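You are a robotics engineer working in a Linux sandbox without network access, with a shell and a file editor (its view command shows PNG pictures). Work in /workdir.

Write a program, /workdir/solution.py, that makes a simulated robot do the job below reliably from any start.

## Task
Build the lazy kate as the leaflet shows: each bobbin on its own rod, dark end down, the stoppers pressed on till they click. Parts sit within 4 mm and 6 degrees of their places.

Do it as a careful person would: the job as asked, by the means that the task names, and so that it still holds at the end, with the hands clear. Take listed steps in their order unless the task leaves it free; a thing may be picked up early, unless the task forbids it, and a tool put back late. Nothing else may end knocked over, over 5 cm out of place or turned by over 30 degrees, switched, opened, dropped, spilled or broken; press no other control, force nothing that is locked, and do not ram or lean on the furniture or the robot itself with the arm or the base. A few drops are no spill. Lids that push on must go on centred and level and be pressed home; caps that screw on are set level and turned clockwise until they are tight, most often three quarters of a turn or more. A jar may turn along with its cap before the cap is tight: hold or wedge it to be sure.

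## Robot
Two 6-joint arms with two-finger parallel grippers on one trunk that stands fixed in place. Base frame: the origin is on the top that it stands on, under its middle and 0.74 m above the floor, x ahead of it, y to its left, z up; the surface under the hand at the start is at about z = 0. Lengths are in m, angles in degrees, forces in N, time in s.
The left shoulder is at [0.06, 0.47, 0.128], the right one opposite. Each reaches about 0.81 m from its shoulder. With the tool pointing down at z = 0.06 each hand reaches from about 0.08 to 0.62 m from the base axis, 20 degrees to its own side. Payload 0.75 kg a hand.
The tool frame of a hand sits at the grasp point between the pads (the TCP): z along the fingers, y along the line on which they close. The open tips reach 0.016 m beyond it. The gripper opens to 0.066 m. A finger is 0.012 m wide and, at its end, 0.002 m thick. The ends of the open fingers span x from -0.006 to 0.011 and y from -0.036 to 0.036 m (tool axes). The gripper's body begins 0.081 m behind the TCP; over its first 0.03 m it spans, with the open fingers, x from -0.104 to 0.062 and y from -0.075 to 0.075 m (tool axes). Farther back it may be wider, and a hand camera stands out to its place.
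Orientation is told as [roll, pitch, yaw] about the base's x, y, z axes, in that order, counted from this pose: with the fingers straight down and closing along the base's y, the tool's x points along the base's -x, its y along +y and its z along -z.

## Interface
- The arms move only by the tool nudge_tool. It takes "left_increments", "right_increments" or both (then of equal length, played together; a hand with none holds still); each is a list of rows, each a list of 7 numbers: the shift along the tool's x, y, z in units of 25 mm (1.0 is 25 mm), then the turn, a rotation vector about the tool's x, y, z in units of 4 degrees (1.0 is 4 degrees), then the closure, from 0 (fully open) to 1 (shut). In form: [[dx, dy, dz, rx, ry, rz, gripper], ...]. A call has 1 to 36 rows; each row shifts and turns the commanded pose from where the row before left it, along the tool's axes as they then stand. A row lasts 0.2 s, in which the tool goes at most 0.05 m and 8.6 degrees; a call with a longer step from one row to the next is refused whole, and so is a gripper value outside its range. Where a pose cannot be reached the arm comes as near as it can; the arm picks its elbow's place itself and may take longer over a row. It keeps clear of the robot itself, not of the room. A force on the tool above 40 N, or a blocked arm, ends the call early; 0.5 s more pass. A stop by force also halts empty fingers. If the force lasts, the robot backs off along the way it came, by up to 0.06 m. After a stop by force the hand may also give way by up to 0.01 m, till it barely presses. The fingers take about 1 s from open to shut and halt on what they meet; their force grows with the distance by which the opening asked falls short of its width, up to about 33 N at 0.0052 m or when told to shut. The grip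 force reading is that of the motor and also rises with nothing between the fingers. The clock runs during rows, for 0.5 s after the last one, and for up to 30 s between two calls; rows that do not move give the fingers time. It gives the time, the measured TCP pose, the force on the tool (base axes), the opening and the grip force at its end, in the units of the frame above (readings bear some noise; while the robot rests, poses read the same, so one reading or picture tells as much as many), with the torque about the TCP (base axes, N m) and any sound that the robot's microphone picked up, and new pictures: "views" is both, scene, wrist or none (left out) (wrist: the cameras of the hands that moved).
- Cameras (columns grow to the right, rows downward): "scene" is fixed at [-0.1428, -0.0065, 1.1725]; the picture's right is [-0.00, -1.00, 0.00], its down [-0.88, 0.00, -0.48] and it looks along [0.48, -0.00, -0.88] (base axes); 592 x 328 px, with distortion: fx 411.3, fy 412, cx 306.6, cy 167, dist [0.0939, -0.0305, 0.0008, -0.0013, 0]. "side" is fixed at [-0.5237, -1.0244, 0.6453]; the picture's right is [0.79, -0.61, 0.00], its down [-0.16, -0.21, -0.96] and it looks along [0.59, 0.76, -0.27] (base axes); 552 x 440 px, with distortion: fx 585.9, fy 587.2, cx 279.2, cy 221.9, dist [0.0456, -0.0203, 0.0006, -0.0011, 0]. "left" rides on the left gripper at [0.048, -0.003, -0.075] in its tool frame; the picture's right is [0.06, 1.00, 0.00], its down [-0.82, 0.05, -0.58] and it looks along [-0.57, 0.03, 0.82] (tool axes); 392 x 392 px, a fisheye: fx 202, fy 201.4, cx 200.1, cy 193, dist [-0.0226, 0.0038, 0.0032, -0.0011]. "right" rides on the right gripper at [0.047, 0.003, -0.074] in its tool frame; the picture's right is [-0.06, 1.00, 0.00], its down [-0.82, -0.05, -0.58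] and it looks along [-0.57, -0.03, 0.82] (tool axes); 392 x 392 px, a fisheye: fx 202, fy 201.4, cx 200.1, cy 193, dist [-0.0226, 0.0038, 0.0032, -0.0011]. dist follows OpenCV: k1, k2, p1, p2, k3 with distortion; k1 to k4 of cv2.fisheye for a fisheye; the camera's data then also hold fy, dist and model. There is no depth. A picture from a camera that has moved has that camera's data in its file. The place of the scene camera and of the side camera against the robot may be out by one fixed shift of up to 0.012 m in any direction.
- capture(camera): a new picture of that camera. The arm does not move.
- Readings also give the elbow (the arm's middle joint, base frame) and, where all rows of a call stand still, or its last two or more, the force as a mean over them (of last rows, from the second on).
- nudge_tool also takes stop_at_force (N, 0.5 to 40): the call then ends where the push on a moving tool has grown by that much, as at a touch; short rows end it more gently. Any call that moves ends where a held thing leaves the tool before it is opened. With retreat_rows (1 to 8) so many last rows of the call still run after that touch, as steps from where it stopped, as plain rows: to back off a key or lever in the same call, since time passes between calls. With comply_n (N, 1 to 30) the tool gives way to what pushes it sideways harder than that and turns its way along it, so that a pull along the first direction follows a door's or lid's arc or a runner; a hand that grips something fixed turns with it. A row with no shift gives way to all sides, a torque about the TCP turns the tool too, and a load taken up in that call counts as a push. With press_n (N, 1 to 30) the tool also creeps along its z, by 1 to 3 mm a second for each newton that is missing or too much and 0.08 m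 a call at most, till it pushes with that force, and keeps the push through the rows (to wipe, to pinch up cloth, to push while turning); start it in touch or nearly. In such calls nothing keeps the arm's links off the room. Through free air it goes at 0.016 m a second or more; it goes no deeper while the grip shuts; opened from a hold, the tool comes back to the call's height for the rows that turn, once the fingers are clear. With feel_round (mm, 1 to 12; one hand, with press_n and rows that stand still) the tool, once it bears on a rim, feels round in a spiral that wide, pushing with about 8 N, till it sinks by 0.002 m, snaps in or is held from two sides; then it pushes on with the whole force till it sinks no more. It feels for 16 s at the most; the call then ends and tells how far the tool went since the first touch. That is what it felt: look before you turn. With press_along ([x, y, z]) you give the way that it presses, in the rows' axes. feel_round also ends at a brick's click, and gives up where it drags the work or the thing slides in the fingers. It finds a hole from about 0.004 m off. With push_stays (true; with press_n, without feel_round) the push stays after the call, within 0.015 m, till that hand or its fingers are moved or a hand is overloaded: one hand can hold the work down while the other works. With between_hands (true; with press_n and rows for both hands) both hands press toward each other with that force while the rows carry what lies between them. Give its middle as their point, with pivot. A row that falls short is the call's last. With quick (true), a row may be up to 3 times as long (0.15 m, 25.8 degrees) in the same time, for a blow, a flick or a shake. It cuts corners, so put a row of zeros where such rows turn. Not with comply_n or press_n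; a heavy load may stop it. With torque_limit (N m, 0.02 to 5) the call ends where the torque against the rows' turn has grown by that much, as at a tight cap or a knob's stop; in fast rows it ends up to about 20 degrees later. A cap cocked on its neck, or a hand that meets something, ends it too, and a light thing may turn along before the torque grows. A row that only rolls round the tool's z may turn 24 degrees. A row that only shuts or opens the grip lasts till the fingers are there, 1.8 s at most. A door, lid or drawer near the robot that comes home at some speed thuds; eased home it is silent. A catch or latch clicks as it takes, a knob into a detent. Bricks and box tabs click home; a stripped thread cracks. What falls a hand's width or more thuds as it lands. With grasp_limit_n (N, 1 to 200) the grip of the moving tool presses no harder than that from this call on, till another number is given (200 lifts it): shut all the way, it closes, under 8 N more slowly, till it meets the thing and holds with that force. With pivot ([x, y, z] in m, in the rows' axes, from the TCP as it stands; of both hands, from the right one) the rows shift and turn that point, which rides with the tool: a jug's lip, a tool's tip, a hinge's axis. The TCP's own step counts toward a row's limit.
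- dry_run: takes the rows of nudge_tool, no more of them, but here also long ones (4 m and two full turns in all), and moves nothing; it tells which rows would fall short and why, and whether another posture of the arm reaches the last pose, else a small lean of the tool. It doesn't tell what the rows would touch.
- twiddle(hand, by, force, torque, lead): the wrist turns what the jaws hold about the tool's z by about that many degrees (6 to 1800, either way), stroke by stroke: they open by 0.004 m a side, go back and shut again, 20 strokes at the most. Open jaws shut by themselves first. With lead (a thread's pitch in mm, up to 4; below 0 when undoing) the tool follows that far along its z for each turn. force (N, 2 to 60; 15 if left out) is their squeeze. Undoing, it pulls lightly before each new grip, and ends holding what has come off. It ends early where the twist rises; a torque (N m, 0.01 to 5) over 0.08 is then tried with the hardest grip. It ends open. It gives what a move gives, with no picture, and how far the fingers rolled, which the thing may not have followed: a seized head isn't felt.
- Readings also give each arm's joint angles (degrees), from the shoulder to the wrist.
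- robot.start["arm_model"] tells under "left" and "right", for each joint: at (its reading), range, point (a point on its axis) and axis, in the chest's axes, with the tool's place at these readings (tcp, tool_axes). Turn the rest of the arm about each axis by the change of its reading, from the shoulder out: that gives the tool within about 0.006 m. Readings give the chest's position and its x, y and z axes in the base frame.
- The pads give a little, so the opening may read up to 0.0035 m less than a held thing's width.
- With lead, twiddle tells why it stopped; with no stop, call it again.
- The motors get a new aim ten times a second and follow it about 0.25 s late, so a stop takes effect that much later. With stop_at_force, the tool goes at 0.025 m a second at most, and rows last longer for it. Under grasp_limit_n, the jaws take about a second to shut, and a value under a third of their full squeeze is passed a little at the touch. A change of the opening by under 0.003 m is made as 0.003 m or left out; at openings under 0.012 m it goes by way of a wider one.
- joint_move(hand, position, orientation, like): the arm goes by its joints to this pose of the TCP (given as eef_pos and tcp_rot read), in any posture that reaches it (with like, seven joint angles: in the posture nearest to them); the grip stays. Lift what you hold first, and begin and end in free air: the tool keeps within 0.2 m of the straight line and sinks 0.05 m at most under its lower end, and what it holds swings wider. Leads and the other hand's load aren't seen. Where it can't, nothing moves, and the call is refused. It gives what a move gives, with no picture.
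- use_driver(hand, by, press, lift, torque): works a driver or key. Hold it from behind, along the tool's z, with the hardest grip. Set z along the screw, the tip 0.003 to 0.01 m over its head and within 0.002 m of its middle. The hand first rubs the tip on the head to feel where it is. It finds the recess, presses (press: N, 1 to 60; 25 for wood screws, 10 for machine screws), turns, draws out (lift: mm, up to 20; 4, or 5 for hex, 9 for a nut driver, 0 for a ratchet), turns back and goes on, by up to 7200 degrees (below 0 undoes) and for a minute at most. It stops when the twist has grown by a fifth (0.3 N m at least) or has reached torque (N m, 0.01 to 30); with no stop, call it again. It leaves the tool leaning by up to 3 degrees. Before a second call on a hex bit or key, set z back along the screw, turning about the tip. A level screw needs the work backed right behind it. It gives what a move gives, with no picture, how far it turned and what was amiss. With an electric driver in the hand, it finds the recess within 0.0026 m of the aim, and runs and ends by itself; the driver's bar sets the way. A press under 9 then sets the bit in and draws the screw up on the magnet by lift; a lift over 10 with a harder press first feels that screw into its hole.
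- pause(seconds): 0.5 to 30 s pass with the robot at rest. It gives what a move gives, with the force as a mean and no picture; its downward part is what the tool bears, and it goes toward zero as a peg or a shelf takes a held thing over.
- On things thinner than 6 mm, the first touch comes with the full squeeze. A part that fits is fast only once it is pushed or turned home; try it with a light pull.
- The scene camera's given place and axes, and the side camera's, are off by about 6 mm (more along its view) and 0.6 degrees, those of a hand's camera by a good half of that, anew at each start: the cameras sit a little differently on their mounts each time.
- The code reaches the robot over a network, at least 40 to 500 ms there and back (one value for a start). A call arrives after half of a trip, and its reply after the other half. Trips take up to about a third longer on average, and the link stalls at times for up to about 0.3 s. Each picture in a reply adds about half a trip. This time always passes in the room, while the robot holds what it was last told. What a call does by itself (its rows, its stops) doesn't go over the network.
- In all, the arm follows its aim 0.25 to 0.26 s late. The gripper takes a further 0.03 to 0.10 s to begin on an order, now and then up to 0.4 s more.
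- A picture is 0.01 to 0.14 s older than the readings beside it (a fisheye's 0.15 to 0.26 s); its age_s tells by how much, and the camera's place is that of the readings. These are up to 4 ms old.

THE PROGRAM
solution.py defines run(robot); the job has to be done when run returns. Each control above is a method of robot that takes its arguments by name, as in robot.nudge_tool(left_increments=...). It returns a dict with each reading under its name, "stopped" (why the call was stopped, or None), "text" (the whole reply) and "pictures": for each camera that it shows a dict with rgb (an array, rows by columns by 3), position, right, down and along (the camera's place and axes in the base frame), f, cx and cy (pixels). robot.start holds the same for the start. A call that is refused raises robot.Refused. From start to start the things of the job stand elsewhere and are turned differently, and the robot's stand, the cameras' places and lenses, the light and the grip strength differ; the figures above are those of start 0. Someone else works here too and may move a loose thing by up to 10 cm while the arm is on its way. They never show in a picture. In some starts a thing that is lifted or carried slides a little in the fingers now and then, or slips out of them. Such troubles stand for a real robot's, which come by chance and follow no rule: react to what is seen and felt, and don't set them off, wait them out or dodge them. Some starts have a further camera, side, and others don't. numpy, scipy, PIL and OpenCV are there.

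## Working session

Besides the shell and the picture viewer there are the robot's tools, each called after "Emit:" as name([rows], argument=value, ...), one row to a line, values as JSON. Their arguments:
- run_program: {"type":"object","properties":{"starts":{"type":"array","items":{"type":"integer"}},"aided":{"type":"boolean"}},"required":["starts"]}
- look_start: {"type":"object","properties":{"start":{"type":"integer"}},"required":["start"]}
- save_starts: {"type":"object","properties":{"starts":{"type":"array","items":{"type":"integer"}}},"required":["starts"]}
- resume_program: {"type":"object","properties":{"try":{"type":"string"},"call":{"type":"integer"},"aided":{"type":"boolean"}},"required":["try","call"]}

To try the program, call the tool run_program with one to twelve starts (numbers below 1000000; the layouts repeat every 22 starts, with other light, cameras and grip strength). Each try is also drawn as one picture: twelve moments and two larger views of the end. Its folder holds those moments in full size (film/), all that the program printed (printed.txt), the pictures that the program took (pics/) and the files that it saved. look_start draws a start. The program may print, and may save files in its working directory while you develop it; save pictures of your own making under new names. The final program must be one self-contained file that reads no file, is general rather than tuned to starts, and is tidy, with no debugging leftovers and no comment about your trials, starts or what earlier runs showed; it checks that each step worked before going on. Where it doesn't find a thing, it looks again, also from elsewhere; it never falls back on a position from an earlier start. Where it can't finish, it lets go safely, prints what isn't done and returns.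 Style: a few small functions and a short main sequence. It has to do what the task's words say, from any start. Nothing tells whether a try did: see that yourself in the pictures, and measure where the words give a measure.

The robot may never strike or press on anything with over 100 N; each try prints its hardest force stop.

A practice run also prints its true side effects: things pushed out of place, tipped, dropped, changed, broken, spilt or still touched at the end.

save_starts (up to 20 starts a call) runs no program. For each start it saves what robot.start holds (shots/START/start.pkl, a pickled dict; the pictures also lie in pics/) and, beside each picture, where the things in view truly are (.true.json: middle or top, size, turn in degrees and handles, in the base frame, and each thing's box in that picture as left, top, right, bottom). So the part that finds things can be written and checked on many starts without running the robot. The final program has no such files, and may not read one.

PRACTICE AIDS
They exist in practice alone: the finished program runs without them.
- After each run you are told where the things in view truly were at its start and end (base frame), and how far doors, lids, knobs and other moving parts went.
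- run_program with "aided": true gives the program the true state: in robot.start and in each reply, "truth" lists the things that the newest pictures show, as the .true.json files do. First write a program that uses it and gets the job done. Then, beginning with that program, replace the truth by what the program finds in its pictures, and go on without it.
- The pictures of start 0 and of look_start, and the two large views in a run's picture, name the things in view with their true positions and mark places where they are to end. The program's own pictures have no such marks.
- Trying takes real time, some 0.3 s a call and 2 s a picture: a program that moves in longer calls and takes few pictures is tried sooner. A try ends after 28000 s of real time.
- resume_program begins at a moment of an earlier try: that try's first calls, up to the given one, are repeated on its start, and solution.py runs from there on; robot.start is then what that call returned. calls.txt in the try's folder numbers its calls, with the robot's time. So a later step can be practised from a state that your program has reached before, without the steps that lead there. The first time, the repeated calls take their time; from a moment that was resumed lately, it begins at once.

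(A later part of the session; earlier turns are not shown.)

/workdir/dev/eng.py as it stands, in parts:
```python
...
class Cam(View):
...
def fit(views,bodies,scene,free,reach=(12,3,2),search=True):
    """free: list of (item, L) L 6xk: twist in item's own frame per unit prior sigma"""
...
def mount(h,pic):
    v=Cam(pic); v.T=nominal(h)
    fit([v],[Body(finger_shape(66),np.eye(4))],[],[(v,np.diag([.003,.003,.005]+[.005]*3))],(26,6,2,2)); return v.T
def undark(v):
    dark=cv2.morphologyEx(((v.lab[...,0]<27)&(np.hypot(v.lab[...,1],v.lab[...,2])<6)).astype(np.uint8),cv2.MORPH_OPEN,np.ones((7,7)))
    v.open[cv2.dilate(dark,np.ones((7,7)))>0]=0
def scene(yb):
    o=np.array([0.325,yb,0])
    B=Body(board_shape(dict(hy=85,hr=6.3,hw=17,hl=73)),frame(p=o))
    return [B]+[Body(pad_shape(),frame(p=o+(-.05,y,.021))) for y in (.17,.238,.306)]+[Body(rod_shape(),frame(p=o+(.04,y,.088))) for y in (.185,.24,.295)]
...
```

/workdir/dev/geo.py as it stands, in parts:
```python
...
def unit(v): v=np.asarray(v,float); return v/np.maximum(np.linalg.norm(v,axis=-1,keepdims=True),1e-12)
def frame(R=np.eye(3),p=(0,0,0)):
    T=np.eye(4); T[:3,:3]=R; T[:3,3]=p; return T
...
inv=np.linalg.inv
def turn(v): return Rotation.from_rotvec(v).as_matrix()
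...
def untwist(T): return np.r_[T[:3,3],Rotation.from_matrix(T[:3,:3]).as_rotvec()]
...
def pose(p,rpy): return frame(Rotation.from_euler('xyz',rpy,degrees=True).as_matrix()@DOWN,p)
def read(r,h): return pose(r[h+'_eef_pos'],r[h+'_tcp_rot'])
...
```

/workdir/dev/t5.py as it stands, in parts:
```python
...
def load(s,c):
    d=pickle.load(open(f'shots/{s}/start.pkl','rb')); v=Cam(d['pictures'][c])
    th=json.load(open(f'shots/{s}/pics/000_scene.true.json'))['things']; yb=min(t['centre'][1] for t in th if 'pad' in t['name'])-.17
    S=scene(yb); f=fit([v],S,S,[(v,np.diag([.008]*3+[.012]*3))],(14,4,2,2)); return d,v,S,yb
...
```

```bash
cd /workdir; cat dev/geo.py; cat dev/eng.py
```

```text
import numpy as np, cv2
from scipy.spatial.transform import Rotation
from scipy import ndimage, optimize
def unit(v): v=np.asarray(v,float); return v/np.maximum(np.linalg.norm(v,axis=-1,keepdims=True),1e-12)
def frame(R=np.eye(3),p=(0,0,0)):
    T=np.eye(4); T[:3,:3]=R; T[:3,3]=p; return T
def apply(T,P): return np.asarray(P)@T[:3,:3].T+T[:3,3]
inv=np.linalg.inv
def turn(v): return Rotation.from_rotvec(v).as_matrix()
def twist(x): return frame(turn(x[3:6]),x[:3])
def untwist(T): return np.r_[T[:3,3],Rotation.from_matrix(T[:3,:3]).as_rotvec()]
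DOWN=np.diag([-1.,1,-1])
def pose(p,rpy): return frame(Rotation.from_euler('xyz',rpy,degrees=True).as_matrix()@DOWN,p)
def read(r,h): return pose(r[h+'_eef_pos'],r[h+'_tcp_rot'])
class View:
    def __init__(s,pic):
        s.rgb=pic['rgb']; s.f=np.array([pic['f'],pic.get('fy',pic['f'])]); s.c=np.array([pic['cx'],pic['cy']]); s.k=np.array(pic['dist']); s.fish=pic['model']=='fisheye'
        u,_,v=np.linalg.svd(np.array([pic['right'],pic['down'],pic['along']]).T)
        s.T=frame(u@v,pic['position']); s.told=s.T.copy()
    def project(s,P,T=None):
        T=s.T if T is None else T
        Q=(np.asarray(P)-T[:3,3])@T[:3,:3]; k=s.k
        if s.fish:
            r=np.hypot(Q[...,0],Q[...,1])+1e-12; t=np.arctan2(r,Q[...,2]); t2=np.minimum(t*t,1.7)
            return Q[...,:2]*(t*(1+t2*(k[0]+t2*(k[1]+t2*(k[2]+t2*k[3]))))/r)[...,None]*s.f+s.c
        x,y=np.moveaxis(Q[...,:2]/np.maximum(Q[...,2:],1e-3),-1,0); r2=np.minimum(x*x+y*y,2); g=1+r2*(k[0]+r2*(k[1]+r2*k[4]))
        return np.stack([x*g+2*k[2]*x*y+k[3]*(r2+2*x*x),y*g+k[2]*(r2+2*y*y)+2*k[3]*x*y],-1)*s.f+s.c
    def rays(s,uv):
        uv=np.asarray(uv,float); d=(uv-s.c)/s.f; k=s.k
        if s.fish:
            td=np.linalg.norm(d,axis=-1)+1e-12; t=td.copy()
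            for _ in range(5): t2=np.minimum(t*t,1.7); t=td/(1+t2*(k[0]+t2*(k[1]+t2*(k[2]+t2*k[3]))))
            q=np.concatenate([d*(np.sin(t)/td)[...,None],np.cos(t)[...,None]],-1)
        else:
            x=cv2.undistortPoints(d.reshape(-1,1,2),np.eye(3),k).reshape(d.shape); q=unit(np.concatenate([x,np.ones_like(x[...,:1])],-1))
        return q@s.T[:3,:3].T
    def onz(s,uv,z):
        d=s.rays(uv); return s.T[:3,3]+d*((z-s.T[2,3])/d[...,2])[...,None]
def seg(a,b,step=0.004):
    a,b=np.array(a,float),np.array(b,float); n=max(2,int(np.linalg.norm(b-a)/step)); return a+(b-a)*np.linspace(0,1,n)[:,None]
def rect(c,h,z): 
    q=[(c[0]+i*h[0],c[1]+j*h[1],z) for i,j in [(-1,-1),(1,-1),(1,1),(-1,1)]]
    return np.vstack([seg(q[i],q[(i+1)%4]) for i in range(4)])
def circ(c,r,n=24): a=np.arange(n)*2*np.pi/n; return np.array(c)+r*np.stack([np.cos(a),np.sin(a),0*a],1)
def draw(v,items,s=2):
    im=cv2.resize(v.rgb[...,::-1],None,fx=s,fy=s,interpolation=cv2.INTER_CUBIC)
    for P,col in items:
        for u in (v.project(P) if P.shape[-1]==3 else P): 
            if np.all(np.abs(u)<2000): cv2.circle(im,tuple(int(round(x*16)) for x in (u+0.5)*s-0.5),12,col,-1,cv2.LINE_AA,4)
    return im
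def tile(ims,n):
    H=max(i.shape[0] for i in ims);W=max(i.shape[1] for i in ims)
    ims=[cv2.copyMakeBorder(np.ascontiguousarray(i),0,H-i.shape[0],0,W-i.shape[1],0) for i in ims]
    while len(ims)%n: ims.append(ims[0]*0)
    return np.vstack([np.hstack(ims[i:i+n]) for i in range(0,len(ims),n)])
from geo import *
MM=1e-3
class Shape:
    def __init__(s):
        s.points=np.zeros((0,3)); s.tangents=np.zeros((0,3)); s.skin=np.zeros((0,4)); s.solids=[]
    def edge(s,P,T):
        s.points=np.vstack([s.points,P]); s.tangents=np.vstack([s.tangents,np.broadcast_to(T,P.shape)]); return s
    def line(s,a,b,n):
        a,b=np.array(a)*MM,np.array(b)*MM
        return s.edge(a+(b-a)*((np.arange(n)+.5)/n)[:,None],unit(b-a))
    def ring(s,r,z,n,x=0,y=0):
        a=(np.arange(n)+.5)*2*np.pi/n; c,d=np.cos(a),np.sin(a)
        return s.edge(np.c_[x+r*c,y+r*d,z+0*a]*MM,np.c_[-d,c,0*a])
    def block(s,x,y,z,step=0):
        lo,hi=np.array([x,y,z],float).T
        s.solids.append(((lo+hi)/2*MM,(hi-lo)/2*MM,False))
        for k in range(3 if step else 0):
            for i in range(4):
                a=lo.copy(); 
                if i&1: a[(k+1)%3]=hi[(k+1)%3]
                if i&2: a[(k+2)%3]=hi[(k+2)%3]
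                b=a.copy(); b[k]=hi[k]
                s.line(a,b,max(1,int((hi[k]-lo[k])/step)))
        return s
    def drum(s,r,z0,z1,x=0,y=0):
        s.solids.append((np.array([x,y,(z0+z1)/2])*MM,np.array([r,r,(z1-z0)/2])*MM,True)); return s
    def wall(s,profile,step):
        for a,b in zip(profile,profile[1:]):
            a,b=np.array(a,float),np.array(b,float); n=max(1,int(np.linalg.norm(b-a)/step)); t=unit(b-a)
            s.skin=np.vstack([s.skin,np.c_[(a+(b-a)*((np.arange(n)+.5)/n)[:,None])*MM,np.tile(t,(n,1))]])
        return s
    def outline(s,eye):
        r,z,dr,dz=s.skin.T
        c=(dz*r-dr*(z-eye[2]))/(dz*np.hypot(eye[0],eye[1])+1e-12); ok=np.abs(c)<.97
        a=np.arctan2(eye[1],eye[0])+np.arccos(c[ok])*[[1],[-1]]
        r,z,dr,dz=s.skin[ok].T
        P=np.stack([r*np.cos(a),r*np.sin(a),z+0*a],-1).reshape(-1,3); T=np.stack([dr*np.cos(a),dr*np.sin(a),dz+0*a],-1).reshape(-1,3)
        return np.vstack([s.points,P]),np.vstack([s.tangents,T])
    def hides(s,eye,P,grow):
        hit=np.zeros(len(P),bool); d=P-eye+1e-12
        for c,h,rnd in s.solids:
            o,h=eye-c,h+grow
            t=np.sort([(-h-o)/d,(h-o)/d],0); t0,t1=t[0].max(1),t[1].min(1)
            if rnd:
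                a,b=(d[:,:2]**2).sum(1),d[:,:2]@o[:2]; q=np.sqrt(np.maximum(b*b-a*(o[:2]@o[:2]-h[0]**2),0))
                t0,t1=np.maximum(t0,(-b-q)/a),np.minimum(t1,(-b+q)/a)
            hit|=(t0<np.minimum(t1,1))&(t1>0)
        return hit
class Body:
    def __init__(s,shape,T,parent=None): s.shape=shape; s.T=T; s.parent=parent
    def world(s): return s.parent.world()@s.T if s.parent else s.T
class Cam(View):
    parent=None
    def __init__(s,pic):
        super().__init__(pic)
        s.lab=cv2.cvtColor(s.rgb.astype(np.float32)/255,cv2.COLOR_RGB2Lab); s.lab=cv2.GaussianBlur(s.lab,(0,0),0.6)
        y,x=np.mgrid[:s.rgb.shape[0],:s.rgb.shape[1]]
        s.open=np.ones(x.shape,np.uint8)
        if s.fish: s.open[np.hypot(x-s.c[0],y-s.c[1])>208]=0
        s.open[:2]=s.open[-2:]=s.open[:,:2]=s.open[:,-2:]=0
    def world(s): return s.T
def look(im,uv,mode=cv2.INTER_LINEAR):
    uv=np.asarray(uv,np.float32); m=uv.reshape(len(uv),-1,2)
    return cv2.remap(im,m,None,mode).reshape(uv.shape[:-1]+im.shape[2:])
def seen_edges(v,b,scene):
    W=b.world(); eye=v.world()[:3,3]
    P,T=b.shape.outline(apply(inv(W),eye)); Q=apply(W,P)
    u=v.project(Q,v.world()); t=v.project(apply(W,P+T*1e-3),v.world())-u
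    ok=look(v.open,u,cv2.INTER_NEAREST)>0
    ok&=np.linalg.norm(t,axis=1)>1e-3
    for o in scene:
        I=inv(o.world())
        ok[ok]=~o.shape.hides(apply(I,eye),apply(I,Q[ok]),-4e-4)
    t=unit(t[ok]); return P[ok],u[ok],np.c_[t[:,1],-t[:,0]]
def peaks(v,u,n,reach):
    s=np.arange(-reach-2,reach+2.1,.5); t=np.c_[-n[:,1],n[:,0]]
    line=u[:,None]+n[:,None]*s[:,None]
    a,b,c=(look(v.lab,line+k*t[:,None]) for k in (-1.5,0,1.5))
    w=np.array([1,1.3,1.3],np.float32)
    across=np.linalg.norm(ndimage.gaussian_filter1d((a+b+c)*w,1.2,axis=1,order=1),axis=2)*2/3
    along=np.linalg.norm((c-a)*w,axis=2)/3
    g=across*look(v.open,line,cv2.INTER_NEAREST)
    l,m,r=across[:,:-2],across[:,1:-1],across[:,2:]
    top=(m>l)&(m>=r)
    at=s[1:-1]+.25*(l-r)/np.minimum(l-2*m+r,-1e-6)
    g=np.maximum(g-along,0)[:,1:-1]*top
    strength=g*g/(g*g+2.5**2)
    best=np.argsort(-g,1)[:,:max(3,int(reach*.6))]
    return np.take_along_axis(at,best,1),np.take_along_axis(strength,best,1)
RNG=np.random.default_rng(0)
def fit(views,bodies,scene,free,reach=(12,3,2),search=True):
    """free: list of (item, L) L 6xk: twist in item's own frame per unit prior sigma"""
    start=[i.T.copy() for i,_ in free]; cuts=np.cumsum([0]+[L.shape[1] for _,L in free]); K=cuts[-1]
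    def put(x):
        for (i,L),T,a,b in zip(free,start,cuts,cuts[1:]): i.T=T@twist(L@x[a:b])
    x=np.zeros(K)
    for it,R in enumerate(reach):
        sets=[(v,b)+seen_edges(v,b,scene) for v in views for b in bodies]; sets=[e for e in sets if len(e[2])]
        if not sets: return None
        def shift(x):
            put(x); return np.concatenate([((v.project(apply(b.world(),P),v.world())-u)*n).sum(1) for v,b,P,u,n in sets])
        J=np.stack([shift(x+e*1e-2)*1e2 for e in np.eye(K)],1)
        found=[peaks(v,u,n,R) for v,b,P,u,n in sets]; at,st=(np.vstack(f) for f in zip(*found))
        gain=0.3
        dx=np.zeros((1,K))
        if it==0 and search: dx=np.vstack([dx,RNG.normal(size=(40,K))])
        for sig in np.geomspace(max(R/4,.8),.6,10 if it==0 else 5):
            res=at-(dx@J.T)[:,:,None]
            p=st*np.exp(-.5*(res/sig)**2); tot=p.sum(2)+.15; w=p.sum(2)/tot*gain/sig**2
            rhs=((p*res).sum(2)/tot*gain/sig**2)@J-(x+dx)
            H=np.einsum('hn,nk,nl->hkl',w,J,J,optimize=True)+np.eye(K)
            dx=dx+np.linalg.solve(H,rhs[...,None])[...,0]
            score=gain*np.log(tot/.15).sum(1)-.5*((x+dx)**2).sum(1)
            keep=np.argsort(-score)[:max(1,len(dx)*3//4)]; dx=dx[keep]; H=H[keep]; p=p[keep]; res=res[keep]
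        x=x+dx[0]; put(x)
    near=(st*(np.abs(res[0])<1)).max(1)
    return dict(x=x,cov=inv(H[0]),n=len(near),match=near.mean(),sets=sets,score=score.max(),res=(p[0]*res[0]).sum(1)/(p[0].sum(1)+1e-9),w=p[0].sum(1))
def board_shape(g):
    s=Shape().block((-115,115),(-335,335),(0,9),8).block((-45,45),(-130,130),(9,39),5)
    for y in (-g['hy'],0,g['hy']): s.ring(g['hr'],39,16,0,y)
    s.block((40-g['hw'],40+g['hw']),(240-g['hl'],240+g['hl']),(9,31),6)
    return s
def pad_shape(): return Shape().ring(20,4,36).ring(20,-4,36).ring(5.5,4,12).wall([(20,-4),(20,4)],3).drum(20,-4,4)
def rod_shape(): return Shape().wall([(4,-50),(4,72)],5).drum(4,-75,75)
def show(v,bodies,scene,s=2,col=(0,0,255)):
    return draw(v,[(seen_edges(v,b,scene)[1],col) for b in bodies],s)
def finger_shape(w):
    s=Shape()
    for k in (-1,1):
        for a,b,n in [((-.8,0,15.8),(8.9,0,15.8),6),((-.8,0,15.8),(-24.6,6.5,-50),24),((8.9,2.4,15.8),(18,22.3,-30),20),((7.9,4.5,-28),(11,6.2,-44),8),((11.2,7.5,-55.6),(19.2,7.5,-55.6),6)]:
            s.line(*[(x,k*(w/2+y),z) for x,y,z in (a,b)],n)
    return s
def nominal(h):
    s=1 if h=='left' else -1
    z=unit([-.574,s*.0345,.818]); x=unit([s*.06,.9982,0]); y=unit(np.cross(z,x)); x=np.cross(y,z)
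    return frame(np.c_[x,y,z],[.048,-s*.003,-.0744])
def mount(h,pic):
    v=Cam(pic); v.T=nominal(h)
    fit([v],[Body(finger_shape(66),np.eye(4))],[],[(v,np.diag([.003,.003,.005]+[.005]*3))],(26,6,2,2)); return v.T
def undark(v):
    dark=cv2.morphologyEx(((v.lab[...,0]<27)&(np.hypot(v.lab[...,1],v.lab[...,2])<6)).astype(np.uint8),cv2.MORPH_OPEN,np.ones((7,7)))
    v.open[cv2.dilate(dark,np.ones((7,7)))>0]=0
def scene(yb):
    o=np.array([0.325,yb,0])
    B=Body(board_shape(dict(hy=85,hr=6.3,hw=17,hl=73)),frame(p=o))
    return [B]+[Body(pad_shape(),frame(p=o+(-.05,y,.021))) for y in (.17,.238,.306)]+[Body(rod_shape(),frame(p=o+(.04,y,.088))) for y in (.185,.24,.295)]
def ik(T,h):
    S=np.array([.06,.47 if h=='left' else -.47,.128]); W=T[:3,3]-.2*T[:3,2]-S
    q1=np.arctan2(W[1],W[0]); r=np.hypot(W[0],W[1]); d=np.hypot(r,W[2]); L1,L2=.3059,.3
    e=np.arctan2(W[2],r); up=e+np.arccos((L1*L1+d*d-L2*L2)/(2*L1*d)); fo=e-np.arccos((L2*L2+d*d-L1*L1)/(2*L2*d))
    F=turn([0,0,q1])@turn([0,-fo,0]); M=F.T@np.c_[T[:3,2],T[:3,1],-T[:3,0]]
    a,b,c=Rotation.from_matrix(M).as_euler('XYX')
    return np.degrees([q1,-up,up-fo,a,b,c])
```

View /workdir/start0/pics/000_scene.png

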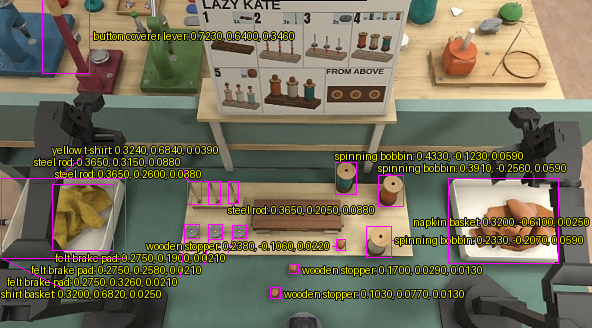

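View /workdir/start0/pics/000_side.png

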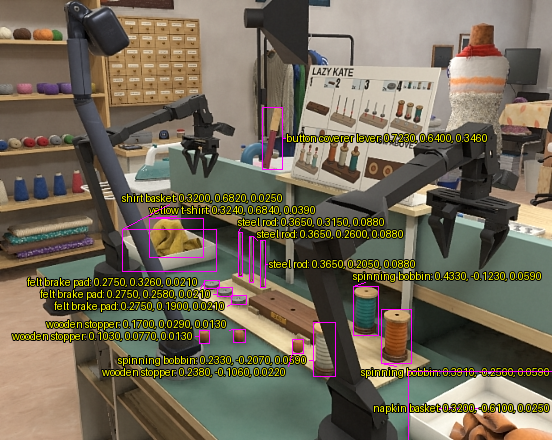

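```bash
cd /workdir; cat solution.py; cat dev/t4.py dev/t5.py dev/t6.py; python3 -c "
import json;d=json.load(open('shots/0/pics/000_scene.true.json'));print(json.dumps(d)[:3500])"; ls v | head -80
```

```text
import sys; sys.path.insert(0,'/workdir/dev')
from geo import *
import pickle,time
np.set_printoptions(precision=1,suppress=True,linewidth=200)
LOG=[]
def run(robot):
    rng=np.random.default_rng(1)
    yb=min(t['centre'][1] for t in robot.start['truth'] if 'pad' in t['name'])-.17
    LOG.append(('start',dict(robot.start),yb))
    st={}
    def jm(h,p,o):
        r=robot.joint_move(hand=h,position=[float(x) for x in p],orientation=[float(x) for x in o]); st[h]=pose(p,o); return r
    def go(h,path,views='none'):
        rows=[]
        for T in path:
            x=untwist(inv(st[h])@T); rows.append([*map(float,x[:3]/.025),*map(float,np.degrees(x[3:])/4),0.]); st[h]=T
        r=robot.nudge_tool(**{h+'_increments':rows},views=views); LOG.append(('go',r,h,st[h].copy())); return r
    for h,s in (('left',1),('right',-1)):
        for i in range(16):
            az=-s*rng.uniform(0,65); tilt=rng.uniform(15,45); z=rng.uniform(.19,.24)
            p=np.array([rng.uniform(.17,.27),yb+s*rng.uniform(0,.14),z])
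            try: jm(h,p,[0,-tilt,az])
            except robot.Refused: continue
            r=go(h,[st[h]],'wrist')
            if i%4==0:
                d=unit(rng.normal(size=6)); d[2]=abs(d[2])*-1
                T=st[h]; go(h,[T@twist(d*[.02,.02,.02,.1,.1,.1]),T],'wrist')
                go(h,[T@twist(-d*[.01,.01,.01,.05,.05,.05]),T],'wrist')
        if h=='left':
            G=pose([.30,yb-.03,.2],[0,-35,-20]); r=jm(h,G[:3,3],[0,-35,-20])
            for mode in ('plain','dither'):
              for k in range(4):
                G=frame(p=np.r_[rng.normal(size=2)*.003,0])@G; out=[]
                for it in range(6):
                    e=untwist(inv(read(r,h))@G); C=st[h]@twist(e)
                    if mode=='plain': r=go(h,[C])
                    else:
                        d=np.array([.004,.004,.004,.012,.012,.012])
                        r=go(h,[C@twist(d*(-1)**j*(1-j/8)) for j in range(9)])
                    out.append(((read(r,h)[:3,3]-G[:3,3])*1e3).round(1).tolist())
                print(mode,out)
        jm(h,[.25,s*.42,.3],[0,0,0])
    pickle.dump(LOG,open('log.pkl','wb'))
import sys,time,os; sys.path.insert(0,'dev')
from eng import *
import pickle
np.set_printoptions(precision=1,suppress=True,linewidth=200)
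NOM={'left':None,'right':None}
def nominal(h):
    s=1 if h=='left' else -1
    z=unit([-.574,s*.0345,.818]); x=unit([s*.06,.9982,0]); y=unit(np.cross(z,x)); x=np.cross(y,z)
    return frame(np.c_[x,y,z],[.048,-s*.003,-.0744])
def fingers(w,g):
    s=Shape()
    for k in (-1,1):
        p=lambda x,y,z:(x,k*(w/2+y),z)
        s.line(p(g[0],g[11],g[2]),p(g[1],g[11],g[15]),6)          # tip
        s.line(p(g[0],g[11],g[2]),p(g[3],g[12],-50),24)          # far edge
        s.line(p(g[1],g[4],g[15]),p(g[5],g[6],-30),20)    # outer silhouette
        s.line(p(g[7],g[13],-28),p(g[8],g[14],-44),8)            # inner near edge
        s.line(p(g[9],g[16],g[10]),p(g[9]+8,g[16],g[10]),6)      # window bottom
    return s
g=np.array([-.8,9.1,16.1,-19,1,18.8,19.8,8.5,12.5,11,-57.5,0,4,3,3.5,16.1,4])
data=[]
for s in range(40):
    if s==28: continue
    d=pickle.load(open(f'shots/{s}/start.pkl','rb'))
    for h in ('left','right'): data.append([h,[(Cam(d['pictures'][h]),66)],nominal(h)])
L=pickle.load(open('runs/006_start1/log.pkl','rb'))
data.append(['right',[(Cam(r['pictures']['right']),r['right_grip_width']*1e3) for t,r in L[9:20]],nominal('right')])
for it in range(10):
    A=[];b=[];X=[];ms=[]
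    for D in data:
        h=D[0]; hand=Body(Shape(),nominal(h))
        v0,w=D[1][0]
        for v,_ in D[1]: v.T=np.eye(4); v.parent=hand; v.world=hand.world
        f=fit([v for v,w in D[1] if w>65],[Body(fingers(66,g),np.eye(4))],[],[(hand,np.diag([.003]*3+[.007]*3))],(22,6,2,2)); X.append(f['x']); ms.append(f['match'])
        Js=[];rs=[];Hs=[]
        for v,w in D[1]:
            sh=fingers(w,g); u=v.project(sh.points,hand.T); t=unit(v.project(sh.points+sh.tangents*1e-3,hand.T)-u); n=np.c_[t[:,1],-t[:,0]]
            at,st=peaks(v,u,n,8); p=st*np.exp(-.5*(at/(4 if it<5 else 1.2))**2); r=(p*at).sum(1)/(p.sum(1)+1e-9); wt=np.sqrt(p.sum(1)/(p.sum(1)+.15))*(4 if w<65 else 1)
            Js.append(np.stack([((v.project(fingers(w,g+e*.01).points,hand.T)-u)*n).sum(1)*100 for e in np.eye(len(g))],1)*wt[:,None]); rs.append(r*wt)
            Hs.append(np.stack([((v.project(sh.points,hand.T@twist(e*.01))-u)*n).sum(1)*100 for e in np.diag([.003]*3+[.007]*3)],1)*wt[:,None])
        J=np.vstack(Js+[np.zeros((6,len(g)))]); H=np.vstack(Hs+[np.eye(6)*2]); r=np.concatenate(rs+[-2*f['x']])
        Pm=lambda M:M-H@np.linalg.lstsq(H,M,rcond=None)[0]
        A.append(Pm(J)); b.append(Pm(r))
    dg=np.linalg.lstsq(np.vstack(A+[np.eye(len(g))*2]),np.concatenate(b+[0*g]),rcond=None)[0]; g=g+dg
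    X=np.array(X)*([3]*3+[.4]*3); print(g,X.mean(0),X.std(0),np.mean(ms),np.min(ms),np.sqrt(np.diag(f['cov']))*([3]*3+[.4]*3))
print(X[2:4],X[-1])
ims=[]
for D in data[:4]: ims.append(show(D[1][0][0],[Body(fingers(66,g),np.eye(4))],[],2)[260:700])
for v,w in data[-1][1][-2:]: ims.append(show(v,[Body(fingers(w,g),np.eye(4))],[],2)[260:700])
cv2.imwrite('v/a.png',tile([(255*(i/255.)**.6).astype(np.uint8) for i in ims],2))
import sys,time,os,json; sys.path.insert(0,'dev')
from eng import *
import pickle
np.set_printoptions(precision=1,suppress=True,linewidth=200)
def scene(yb):
    o=np.array([0.325,yb,0])
    B=Body(board_shape(dict(hy=85,hr=6.3,hw=17,hl=73)),frame(p=o))
    return [B]+[Body(pad_shape(),frame(p=o+(-.05,y,.021))) for y in (.17,.238,.306)]+[Body(rod_shape(),frame(p=o+(.04,y,.088))) for y in (.185,.24,.295)]
def load(s,c):
    d=pickle.load(open(f'shots/{s}/start.pkl','rb')); v=Cam(d['pictures'][c])
    th=json.load(open(f'shots/{s}/pics/000_scene.true.json'))['things']; yb=min(t['centre'][1] for t in th if 'pad' in t['name'])-.17
    S=scene(yb); f=fit([v],S,S,[(v,np.diag([.008]*3+[.012]*3))],(14,4,2,2)); return d,v,S,yb
env=Shape().block((125,265),(-230,230),(308,324),4).block((175,225),(-800,800),(95,305),6).block((152,168),(-198,-182),(0,308),4).block((152,168),(182,198),(0,308),4)
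hand=Shape().block((-104,-45),(-25,25),(-150,-90),4).block((-25,25),(-75,75),(-115,-65),4).block((-35,35),(-35,35),(-240,-115),4).block((35,62),(-14,14),(-100,-75),4)
if __name__=='__main__':
  ims=[]
  for s,c,crop in [(20,'side',(100,0,552,440)),(18,'side',(30,0,420,440)),(7,'scene',(0,0,592,328))]:
    d,v,S,yb=load(s,c)
    E=Body(env,S[0].T); H=[Body(hand,read(d,h)) for h in ('left','right')]
    v.rgb=(255*(v.rgb/255.)**.7).astype(np.uint8)
    im=draw(v,[(apply(b.T,b.shape.points),col) for b,col in [(E,(0,0,255)),(H[0],(0,255,255)),(H[1],(0,255,255))]]+[(circ((-.02,0,z),.04),(255,0,0)) for z in (0,.03)],2.3)
    x0,y0,x1,y1=[int(k*2.3) for k in crop]; ims.append(im[y0:y1,x0:x1])
  cv2.imwrite('v/a.png',tile(ims[:2],2)); cv2.imwrite('v/b.png',ims[2])
import sys,time,os,json; sys.path.insert(0,'dev')
from eng import *
import pickle
np.set_printoptions(precision=2,suppress=True,linewidth=200)
L=pickle.load(open('runs/007_start0/log.pkl','rb'))
k=0
for e in L[1:]:
    _,r,h,C=e
    if h=='left' and not r['pictures'] and k<26:
        k+=1; a,b=ik(C,h),ik(read(r,h),h)
        if k==1: a0=a
        print(a-a0,b-a0,a-b,r['left_joint angles'])
{"time_s": 0.0, "things": [{"name": "steel rod", "centre": [0.365, 0.205, 0.088], "size": [0.012, 0.012, 0.15], "yaw": -90.0, "tilt": 0, "foot_top_z": [0.013, 0.163], "box": [228, 181, 238, 203]}, {"name": "felt brake pad", "centre": [0.275, 0.19, 0.021], "size": [0.04, 0.04, 0.008], "yaw": -90.0, "tilt": 0, "foot_top_z": [0.017, 0.025], "box": [232, 225, 246, 238]}, {"name": "spinning bobbin", "centre": [0.391, -0.256, 0.059], "size": [0.056, 0.056, 0.1], "yaw": 178.0, "tilt": 0, "foot_top_z": [0.009, 0.109], "box": [378, 175, 403, 206]}, {"name": "steel rod", "centre": [0.365, 0.26, 0.088], "size": [0.012, 0.012, 0.15], "yaw": -90.0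, "tilt": 0, "foot_top_z": [0.013, 0.163], "box": [208, 181, 220, 204]}, {"name": "felt brake pad", "centre": [0.275, 0.258, 0.021], "size": [0.04, 0.04, 0.008], "yaw": -90.0, "tilt": 0, "foot_top_z": [0.017, 0.025], "box": [208, 224, 222, 239]}, {"name": "spinning bobbin", "centre": [0.233, -0.207, 0.059], "size": [0.056, 0.056, 0.1], "yaw": 131.0, "tilt": 0, "foot_top_z": [0.009, 0.109], "box": [366, 226, 391, 257]}, {"name": "steel rod", "centre": [0.365, 0.315, 0.088], "size": [0.012, 0.012, 0.15], "yaw": -90.0, "tilt": 0, "foot_top_z": [0.013, 0.163], "box": [187, 181, 201, 204]}, {"name": "felt brake pad", "centre": [0.275, 0.326, 0.021], "size": [0.04, 0.04, 0.008], "yaw": -90.0, "tilt": 0, "foot_top_z": [0.017, 0.025], "box": [184, 224, 199, 238]}, {"name": "spinning bobbin", "centre": [0.433, -0.123, 0.059], "size": [0.056, 0.056, 0.1], "yaw": -177.0, "tilt": 0, "foot_top_z": [0.009, 0.109], "box": [335, 162, 356, 194]}, {"name": "wooden stopper", "centre": [0.103, 0.077, 0.013], "size": [0.026, 0.026, 0.026], "yaw": -178.0, "tilt": 0, "foot_top_z": [0.0, 0.026], "box": [270, 287, 280, 298]}, {"name": "wooden stopper", "centre": [0.238, -0.106, 0.022], "size": [0.026, 0.026, 0.026], "yaw": -93.0, "tilt": 0, "foot_top_z": [0.009, 0.035], "box": [336, 239, 345, 250]}, {"name": "wooden stopper", "centre": [0.17, 0.029, 0.013], "size": [0.026, 0.026, 0.026], "yaw": 54.0, "tilt": 0, "foot_top_z": [0.0, 0.026], "box": [289, 264, 298, 273]}, {"name": "napkin basket", "centre": [0.32, -0.61, 0.025], "size": [0.32, 0.24, 0.05], "yaw": -90.0, "tilt": 0, "foot_top_z": [0.0, 0.05], "box": [448, 178, 558, 263]}, {"name": "yellow t-shirt", "centre": [0.324, 0.684, 0.039], "corners": [[0.427, 0.695, 0.013], [0.258, 0.789, 0.009], [0.223, 0.678, 0.015], [0.367, 0.575, 0.013]],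 "top_z": 0.125, "own_corners": [[0.265, 0.678, 0.006], [0.306, 0.683, 0.005], [0.361, 0.586, 0.005], [0.278, 0.76, 0.005]], "lies_open": 0.2, "neck": [0.417, 0.677, 0.005], "box": [52, 184, 113, 250]}, {"name": "shirt basket", "centre": [0.32, 0.682, 0.025], "size": [0.264, 0.225, 0.05], "yaw": -90.0, "tilt": 0, "foot_top_z": [0.0, 0.05], "box": [1, 178, 125, 258]}, {"name": "button coverer lever", "centre": [0.723, 0.64, 0.346], "handles": [[0.743, 0.64, 0.434]], "moves": "turns", "axis": [0.0, 1.0, 0.0], "pivot": [0.69, 0.64, 0.215], "now": -0.0, "shut_open": [0.0, 75.0], "box": [42, -4, 89, 73]}]}
a.png
b.png
c.png
d.png
sheet0.png
sheet1.png
sheet2.png
```

```bash
cd /workdir; ls runs/006_start1 runs/006_start1/pics | head -80; cat up.py tile.py; python3 up.py start0/pics/000_scene.png v/a.png 5 205 0 400 120
```

```text
runs/006_start1:
calls.txt
film
film.png
log.pkl
pics
printed.txt
solution.py

runs/006_start1/pics:
000_left.json
000_left.png
000_right.json
000_right.png
000_scene.json
000_scene.png
000_side.json
000_side.png
002_left.json
002_left.png
004_left.json
004_left.png
007_left.json
007_left.png
009_left.json
009_left.png
012_left.json
012_left.png
014_left.json
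014_left.png
017_left.json
017_left.png
019_left.json
019_left.png
022_left.json
022_left.png
024_right.json
024_right.png
027_right.json
027_right.png
029_right.json
029_right.png
031_right.json
031_right.png
034_right.json
034_right.png
036_right.json
036_right.png
039_right.json
039_right.png
041_right.json
041_right.png
042_right.json
042_right.png
043_right.json
043_right.png
045_right.json
045_right.png
046_right.json
046_right.png
074_scene.json
074_scene.png
import sys,cv2
# up.py in out scale [x0 y0 x1 y1]
im=cv2.imread(sys.argv[1]); s=float(sys.argv[3])
if len(sys.argv)>4:
    x0,y0,x1,y1=map(int,sys.argv[4:8]); im=im[y0:y1,x0:x1]
cv2.imwrite(sys.argv[2],cv2.resize(im,None,fx=s,fy=s,interpolation=cv2.INTER_CUBIC))
import sys,cv2,numpy as np
# tile.py out scale ncols files...
out,s,n=sys.argv[1],float(sys.argv[2]),int(sys.argv[3])
ims=[]
for f in sys.argv[4:]:
    im=cv2.imread(f); im=cv2.resize(im,None,fx=s,fy=s,interpolation=cv2.INTER_CUBIC if s>1 else cv2.INTER_AREA); cv2.putText(im,f.split('/')[-1][:-4],(3,14),0,0.5,(0,255,255),1); ims.append(im)
H=max(i.shape[0] for i in ims);W=max(i.shape[1] for i in ims)
ims=[cv2.copyMakeBorder(i,0,H-i.shape[0],0,W-i.shape[1],0) for i in ims]
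while len(ims)%n: ims.append(ims[0]*0)
cv2.imwrite(out,np.vstack([np.hstack(ims[i:i+n]) for i in range(0,len(ims),n)]))
```

View /workdir/v/a.png

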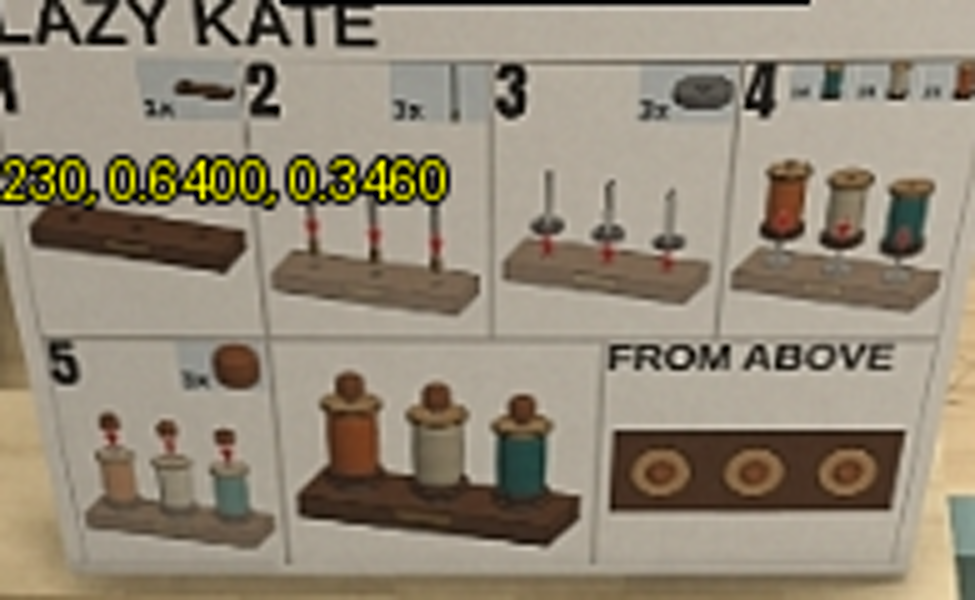

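```bash
cd /workdir; P=runs/006_start1/pics; python3 tile.py v/a.png 1.3 3 $P/004_left.png $P/012_left.png $P/019_left.png $P/027_right.png $P/034_right.png $P/041_right.png
```

```text
(no output)
```

View /workdir/v/a.png

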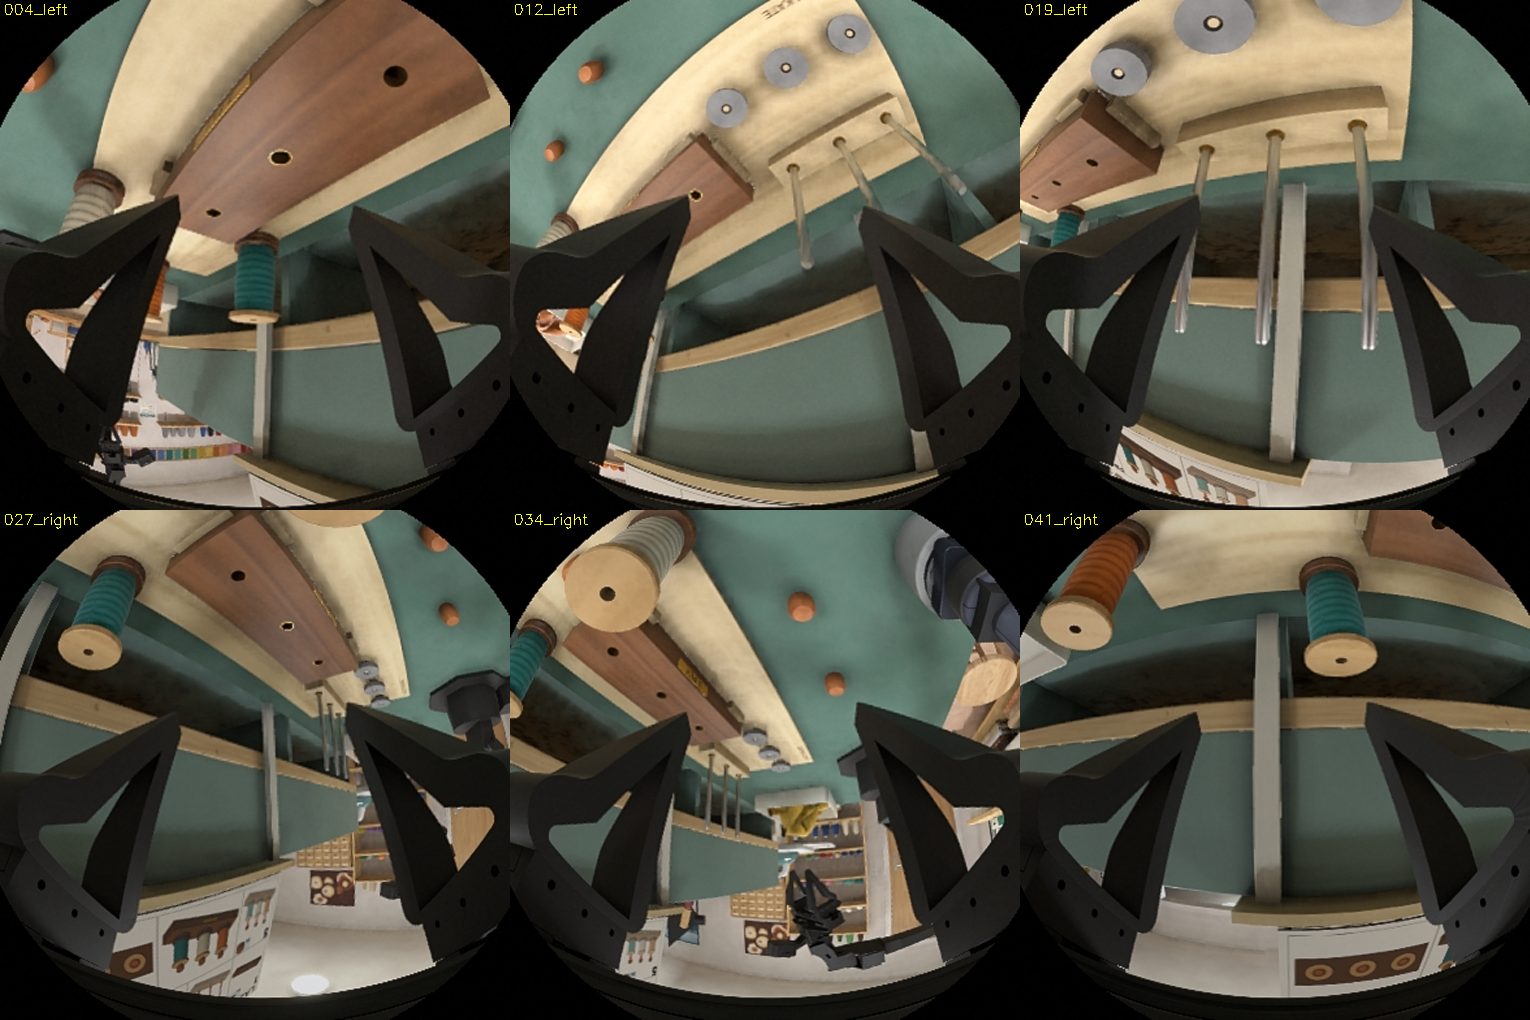

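```bash
cd /workdir; python3 -c "
import pickle
d=pickle.load(open('shots/1/start.pkl','rb'))
print(d.keys()); print(d['arm_model']); print(d['text'])
"; cat > dev/arm.py <<'EOF'
from eng import *
import time,pickle
np.set_printoptions(precision=1,suppress=True,linewidth=200)
UP=np.array([0,0,1.])
def joints(T,side):
    """Axes and points of the six joints."""
    S=np.array([.06,.47*side,.128]); W=T[:3,3]-.2*T[:3,2]; d=np.linalg.norm(W-S); u=(W-S)/d
    n=unit(np.cross(UP,u)); a=np.clip((d*d+.3059**2-.3**2)/(2*d),0,.3058)
    E=S+a*u+np.sqrt(.3059**2-a*a)*np.cross(u,n); f=unit(W-E)
    b=unit(np.cross(f,T[:3,2]))
    return np.array([UP,n,n,f,b,T[:3,2]]),np.array([S,S,E,W,W,W])
def jac(T,side):
    A,P=joints(T,side); R=T[:3,:3]
    return np.c_[np.cross(A,T[:3,3]-P)@R,A@R].T
def grasp(p,az,tilt): return pose(p,[0,-tilt,az])
def up(T,h): return frame(p=(0,0,h))@T
class Arm:
    def __init__(s,robot,hand):
        s.robot=robot; s.hand=hand; s.side=1 if hand=='left' else -1; s.grip=0.
        s.bias=np.zeros(6); s.cov=np.diag(np.radians([2,1.5,1.5,4,2.5,2.5])**2); s.play=np.diag(np.radians([.4,.3,.4,.7,.7,.7])**2)
        s.local=np.zeros(6)
        s.note(robot.start); s.aim=s.read[:3,:3].copy(); s.mount=mount(hand,robot.start['pictures'][hand])
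    def note(s,r):
        s.r=r; s.read=read(r,s.hand); s.width=r[s.hand+'_grip_width']; s.force=np.array(r[s.hand+'_wrist_force']); return r
    def true(s,T=None):
        T=s.read if T is None else T
        A,P=joints(T,s.side); M=np.eye(4)
        for a,p,q in zip(A,P,s.bias+s.local):
            R=turn(a*q); M=M@frame(R,p-R@p)
        return M@T
    def untrue(s,G):
        T=G
        for _ in range(4): T=T@inv(s.true(T))@G
        return T
    def rows(s,path,step=.03,ang=6):
        rows=[]; A=s.read; R=s.aim
        for G in path:
            B=s.untrue(G); d=B[:3,3]-A[:3,3]; w=Rotation.from_matrix(B[:3,:3]@A[:3,:3].T).as_rotvec()
            n=max(1,int(np.ceil(max(np.linalg.norm(d)/step,np.degrees(np.linalg.norm(w))/ang))))
            for i in range(n):
                rows.append([*map(float,R.T@d/n/.025),*map(float,np.degrees(R.T@w)/n/4),s.grip]); R=turn(w/n)@R
            A=B
        s.aim=R; return rows
    def send(s,rows,**k):
        for i in range(0,len(rows),36): r=s.note(s.robot.nudge_tool(**{s.hand+'_increments':rows[i:i+36]},**k))
        return r
    def go(s,*path,step=.03,**k): return s.send(s.rows(path,step),**k)
    def still(s,n=1,**k): return s.send([[0]*6+[s.grip]]*n,**k)
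    def jaws(s,w,**k): s.grip=float(np.clip(1-w/.066,0,1)); return s.still(**k)
    def cam(s,r=None):
        r=r or s.still(views='wrist')
        v=Cam(r['pictures'][s.hand]); v.T=s.true()@s.mount; undark(v); return v
    def locate(s,S,r=None):
        v=s.cam(r); s.local[:]=0; H=s.true(); v.T=H@s.mount
        M=inv(s.mount); Ad=np.zeros((6,6)); R,p=M[:3,:3],M[:3,3]; Ad[:3,:3]=Ad[3:,3:]=R; Ad[:3,3:]=np.cross(p,R.T).T
        P=s.cov+s.play; J=jac(H,s.side); L=np.linalg.cholesky(P)
        f=fit([v],S,S,[(v,Ad@J@L)],(30,6,2,2))
        if f is None or f['n']<100: print('  no fix',f and f['n']); return v
        dq=L@f['x']; K=s.cov@inv(P); post=L@f['cov']@L.T
        s.bias=s.bias+K@dq; s.local=dq-K@dq; s.cov=s.cov-K@(P-post)@K.T
        for _ in range(2):
            e=untwist(inv(s.true())@v.T@M); s.local+=np.linalg.solve(J.T@J+1e-6*np.eye(6),J.T@e)
        s.f=f; return v
def things(r,name): return [t for t in r['truth'] if name in t['name']]
def near(r,name,p):
    L=things(r,name); return min(L,key=lambda t:np.linalg.norm(np.array(t['centre'])-p)) if L else None
def brief(t): return t and (t['centre'],t['tilt'],t['yaw'],t['foot_top_z'])
EOF
cat > solution.py <<'EOF'
import sys; sys.path.insert(0,'/workdir/dev')
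from arm import *
def run(robot):
    yb=min(t['centre'][1] for t in robot.start['truth'] if 'pad' in t['name'])-.17
    S=scene(yb); L=Arm(robot,'left'); R=Arm(robot,'right')
    L.go(grasp([.27,yb+.2,.25],-25,25)); L.locate(S); print(L.f['n'],L.f['match'],np.degrees(L.bias))
    R.go(grasp([.27,yb-.25,.25],65,30)); R.locate(S); print(R.f['n'],R.f['match'],np.degrees(R.bias))
    p=np.array([.365,yb+.185,.135]); G=grasp(p,-20,38)@frame(p=(-.003,0,0))
    L.grip=.4
    P=G@frame(p=(0,0,-.05))
    L.go(P); L.locate(S); print('pre',(L.true()-P)[:3,3]*1e3,L.f['n'],L.f['match'])
    L.go(G)
    for i in range(3):
        L.locate(S); print('at',(L.true()-G)[:3,3]*1e3,L.f['n'],L.f['match']); L.go(G)
    r=L.jaws(0,views='both'); print(r['text']); print(brief(near(r,'rod',p)))
    r=L.go(up(L.true(),.06),step=.01,views='both'); print(L.force,L.width,brief(near(r,'rod',p)))
    H=np.array([.325,yb-.085,.039])
    G=grasp(H+(0,0,.122+.012),-40,38)@frame(p=(-.003,0,0))
    L.go(up(L.true(),.11),up(G,.11),G)
    for i in range(5):
        L.locate(S); t=near(L.r,'rod',H); print('hover',(L.true()-G)[:3,3]*1e3,brief(t),L.f['n'],L.f['match'])
        e=H+(0,0,.075+.01)-t['centre']
        L.go(frame(p=e)@L.true())
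    R.locate(S)
    for i in range(10):
        r=L.go(up(L.true(),-.005),views='wrist'); print('down',L.read[:3,3]*1e3,L.force,brief(near(r,'rod',H)),r['stopped'],[l for l in r['text'].split('\n') if 'sound' in l or 'hear' in l])
    print(r['text'])
    R.locate(S)
    r=L.jaws(.04,views='wrist'); print(brief(near(r,'rod',H)))
    r=L.go(L.true()@frame(p=(0,0,-.06)),views='both'); print(brief(near(r,'rod',H)))
EOF
```

```text
dict_keys(['stopped', 'text', 'time', 'left_eef_pos', 'left_tcp_rot', 'left_wrist_force', 'left_wrist_torque', 'left_grip_width', 'left_gripper_force', 'left_joint angles', 'left_elbow', 'right_eef_pos', 'right_tcp_rot', 'right_wrist_force', 'right_wrist_torque', 'right_grip_width', 'right_gripper_force', 'right_joint angles', 'right_elbow', 'chest position', 'chest axes', 'pictures', 'arm_model'])
{'left': {'at': [3.47, -11.33, 0.0, 95.62, -0.09, 96.51, 3.43], 'range': [[-175.0, 175.0], [-104.0, 70.0], [0.0, 0.0], [2.0, 178.0], [-175.0, 175.0], [-105.0, 126.0], [-175.0, 175.0]], 'point': [[0.06, 0.47, -0.048], [0.06, 0.47, 0.0], [0.06, 0.47, 0.0], [0.0595, 0.47, 0.3059], [0.2581, 0.458, 0.3258], [0.3574, 0.452, 0.3357], [0.356, 0.4522, 0.231]], 'axis': [[0.0, 0.0, -1.0], [0.0605, 0.9982, 0.0], [0.0, 0.0, 0.0], [0.0605, 0.9982, 0.0], [-0.9932, 0.0602, -0.0994], [0.0603, 0.9982, 0.0015], [0.0139, -0.0023, 0.9999]], 'slides': [False, False, False, False, False, False, False], 'tcp': [0.3547, 0.4524, 0.136], 'tool_axes': [[-0.9999, -0.0004, 0.0131], [-0.0004, 1.0, 0.0023], [-0.0131, 0.0023, -0.9999]]}, 'right': {'at': [0.0, -19.07, 0.0, 90.88, 0.02, 108.95, -0.2], 'range': [[-175.0, 175.0], [-104.0, 70.0], [0.0, 0.0], [2.0, 178.0], [-175.0, 175.0], [-105.0, 126.0], [-175.0, 175.0]], 'point': [[0.06, -0.47, -0.048], [0.06, -0.47, 0.0], [0.06, -0.47,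 0.0], [0.0183, -0.47, 0.303], [0.2083, -0.47, 0.3655], [0.3033, -0.47, 0.3967], [0.3019, -0.47, 0.292]], 'axis': [[0.0, 0.0, 1.0], [0.0001, 1.0, 0.0], [0.0, 0.0, 0.0], [0.0001, 1.0, 0.0], [0.95, -0.0001, 0.3122], [0.0, 1.0, 0.0003], [-0.0132, 0.0003, -0.9999]], 'slides': [False, False, False, False, False, False, False], 'tcp': [0.3007, -0.47, 0.197], 'tool_axes': [[-0.9999, -0.0027, 0.0124], [-0.0027, 1.0, 0.0003], [-0.0124, 0.0003, -0.9999]]}}
time: 0.0
left_eef_pos: [0.3548, 0.4523, 0.264]
left_tcp_rot: [0.1, 0.7, 0.0]
left_wrist_force: [0.0, -0.5, 0.3]
left_wrist_torque: [-0.03, -0.06, -0.01]
left_grip_width: 0.066
left_gripper_force: 0.0
left_joint angles: [3.5, -11.3, 0.0, 95.6, -0.1, 96.5, 3.4]
left_elbow: [0.059, 0.4698, 0.434]
right_eef_pos: [0.3007, -0.47, 0.3249]
right_tcp_rot: [0.0, 0.7, 0.2]
right_wrist_force: [-0.2, -0.5, -0.1]
right_wrist_torque: [0.01, -0.03, -0.02]
right_grip_width: 0.066
right_gripper_force: 0.2
right_joint angles: [0.0, -19.1, 0.0, 90.9, 0.0, 108.9, -0.2]
right_elbow: [0.0179, -0.4701, 0.4308]
chest position: [0.0, 0.0001, 0.1279]
chest axes: [[1.0, 0.0, 0.0], [0.0, 1.0, 0.0], [0.0, 0.0, 1.0]]
```

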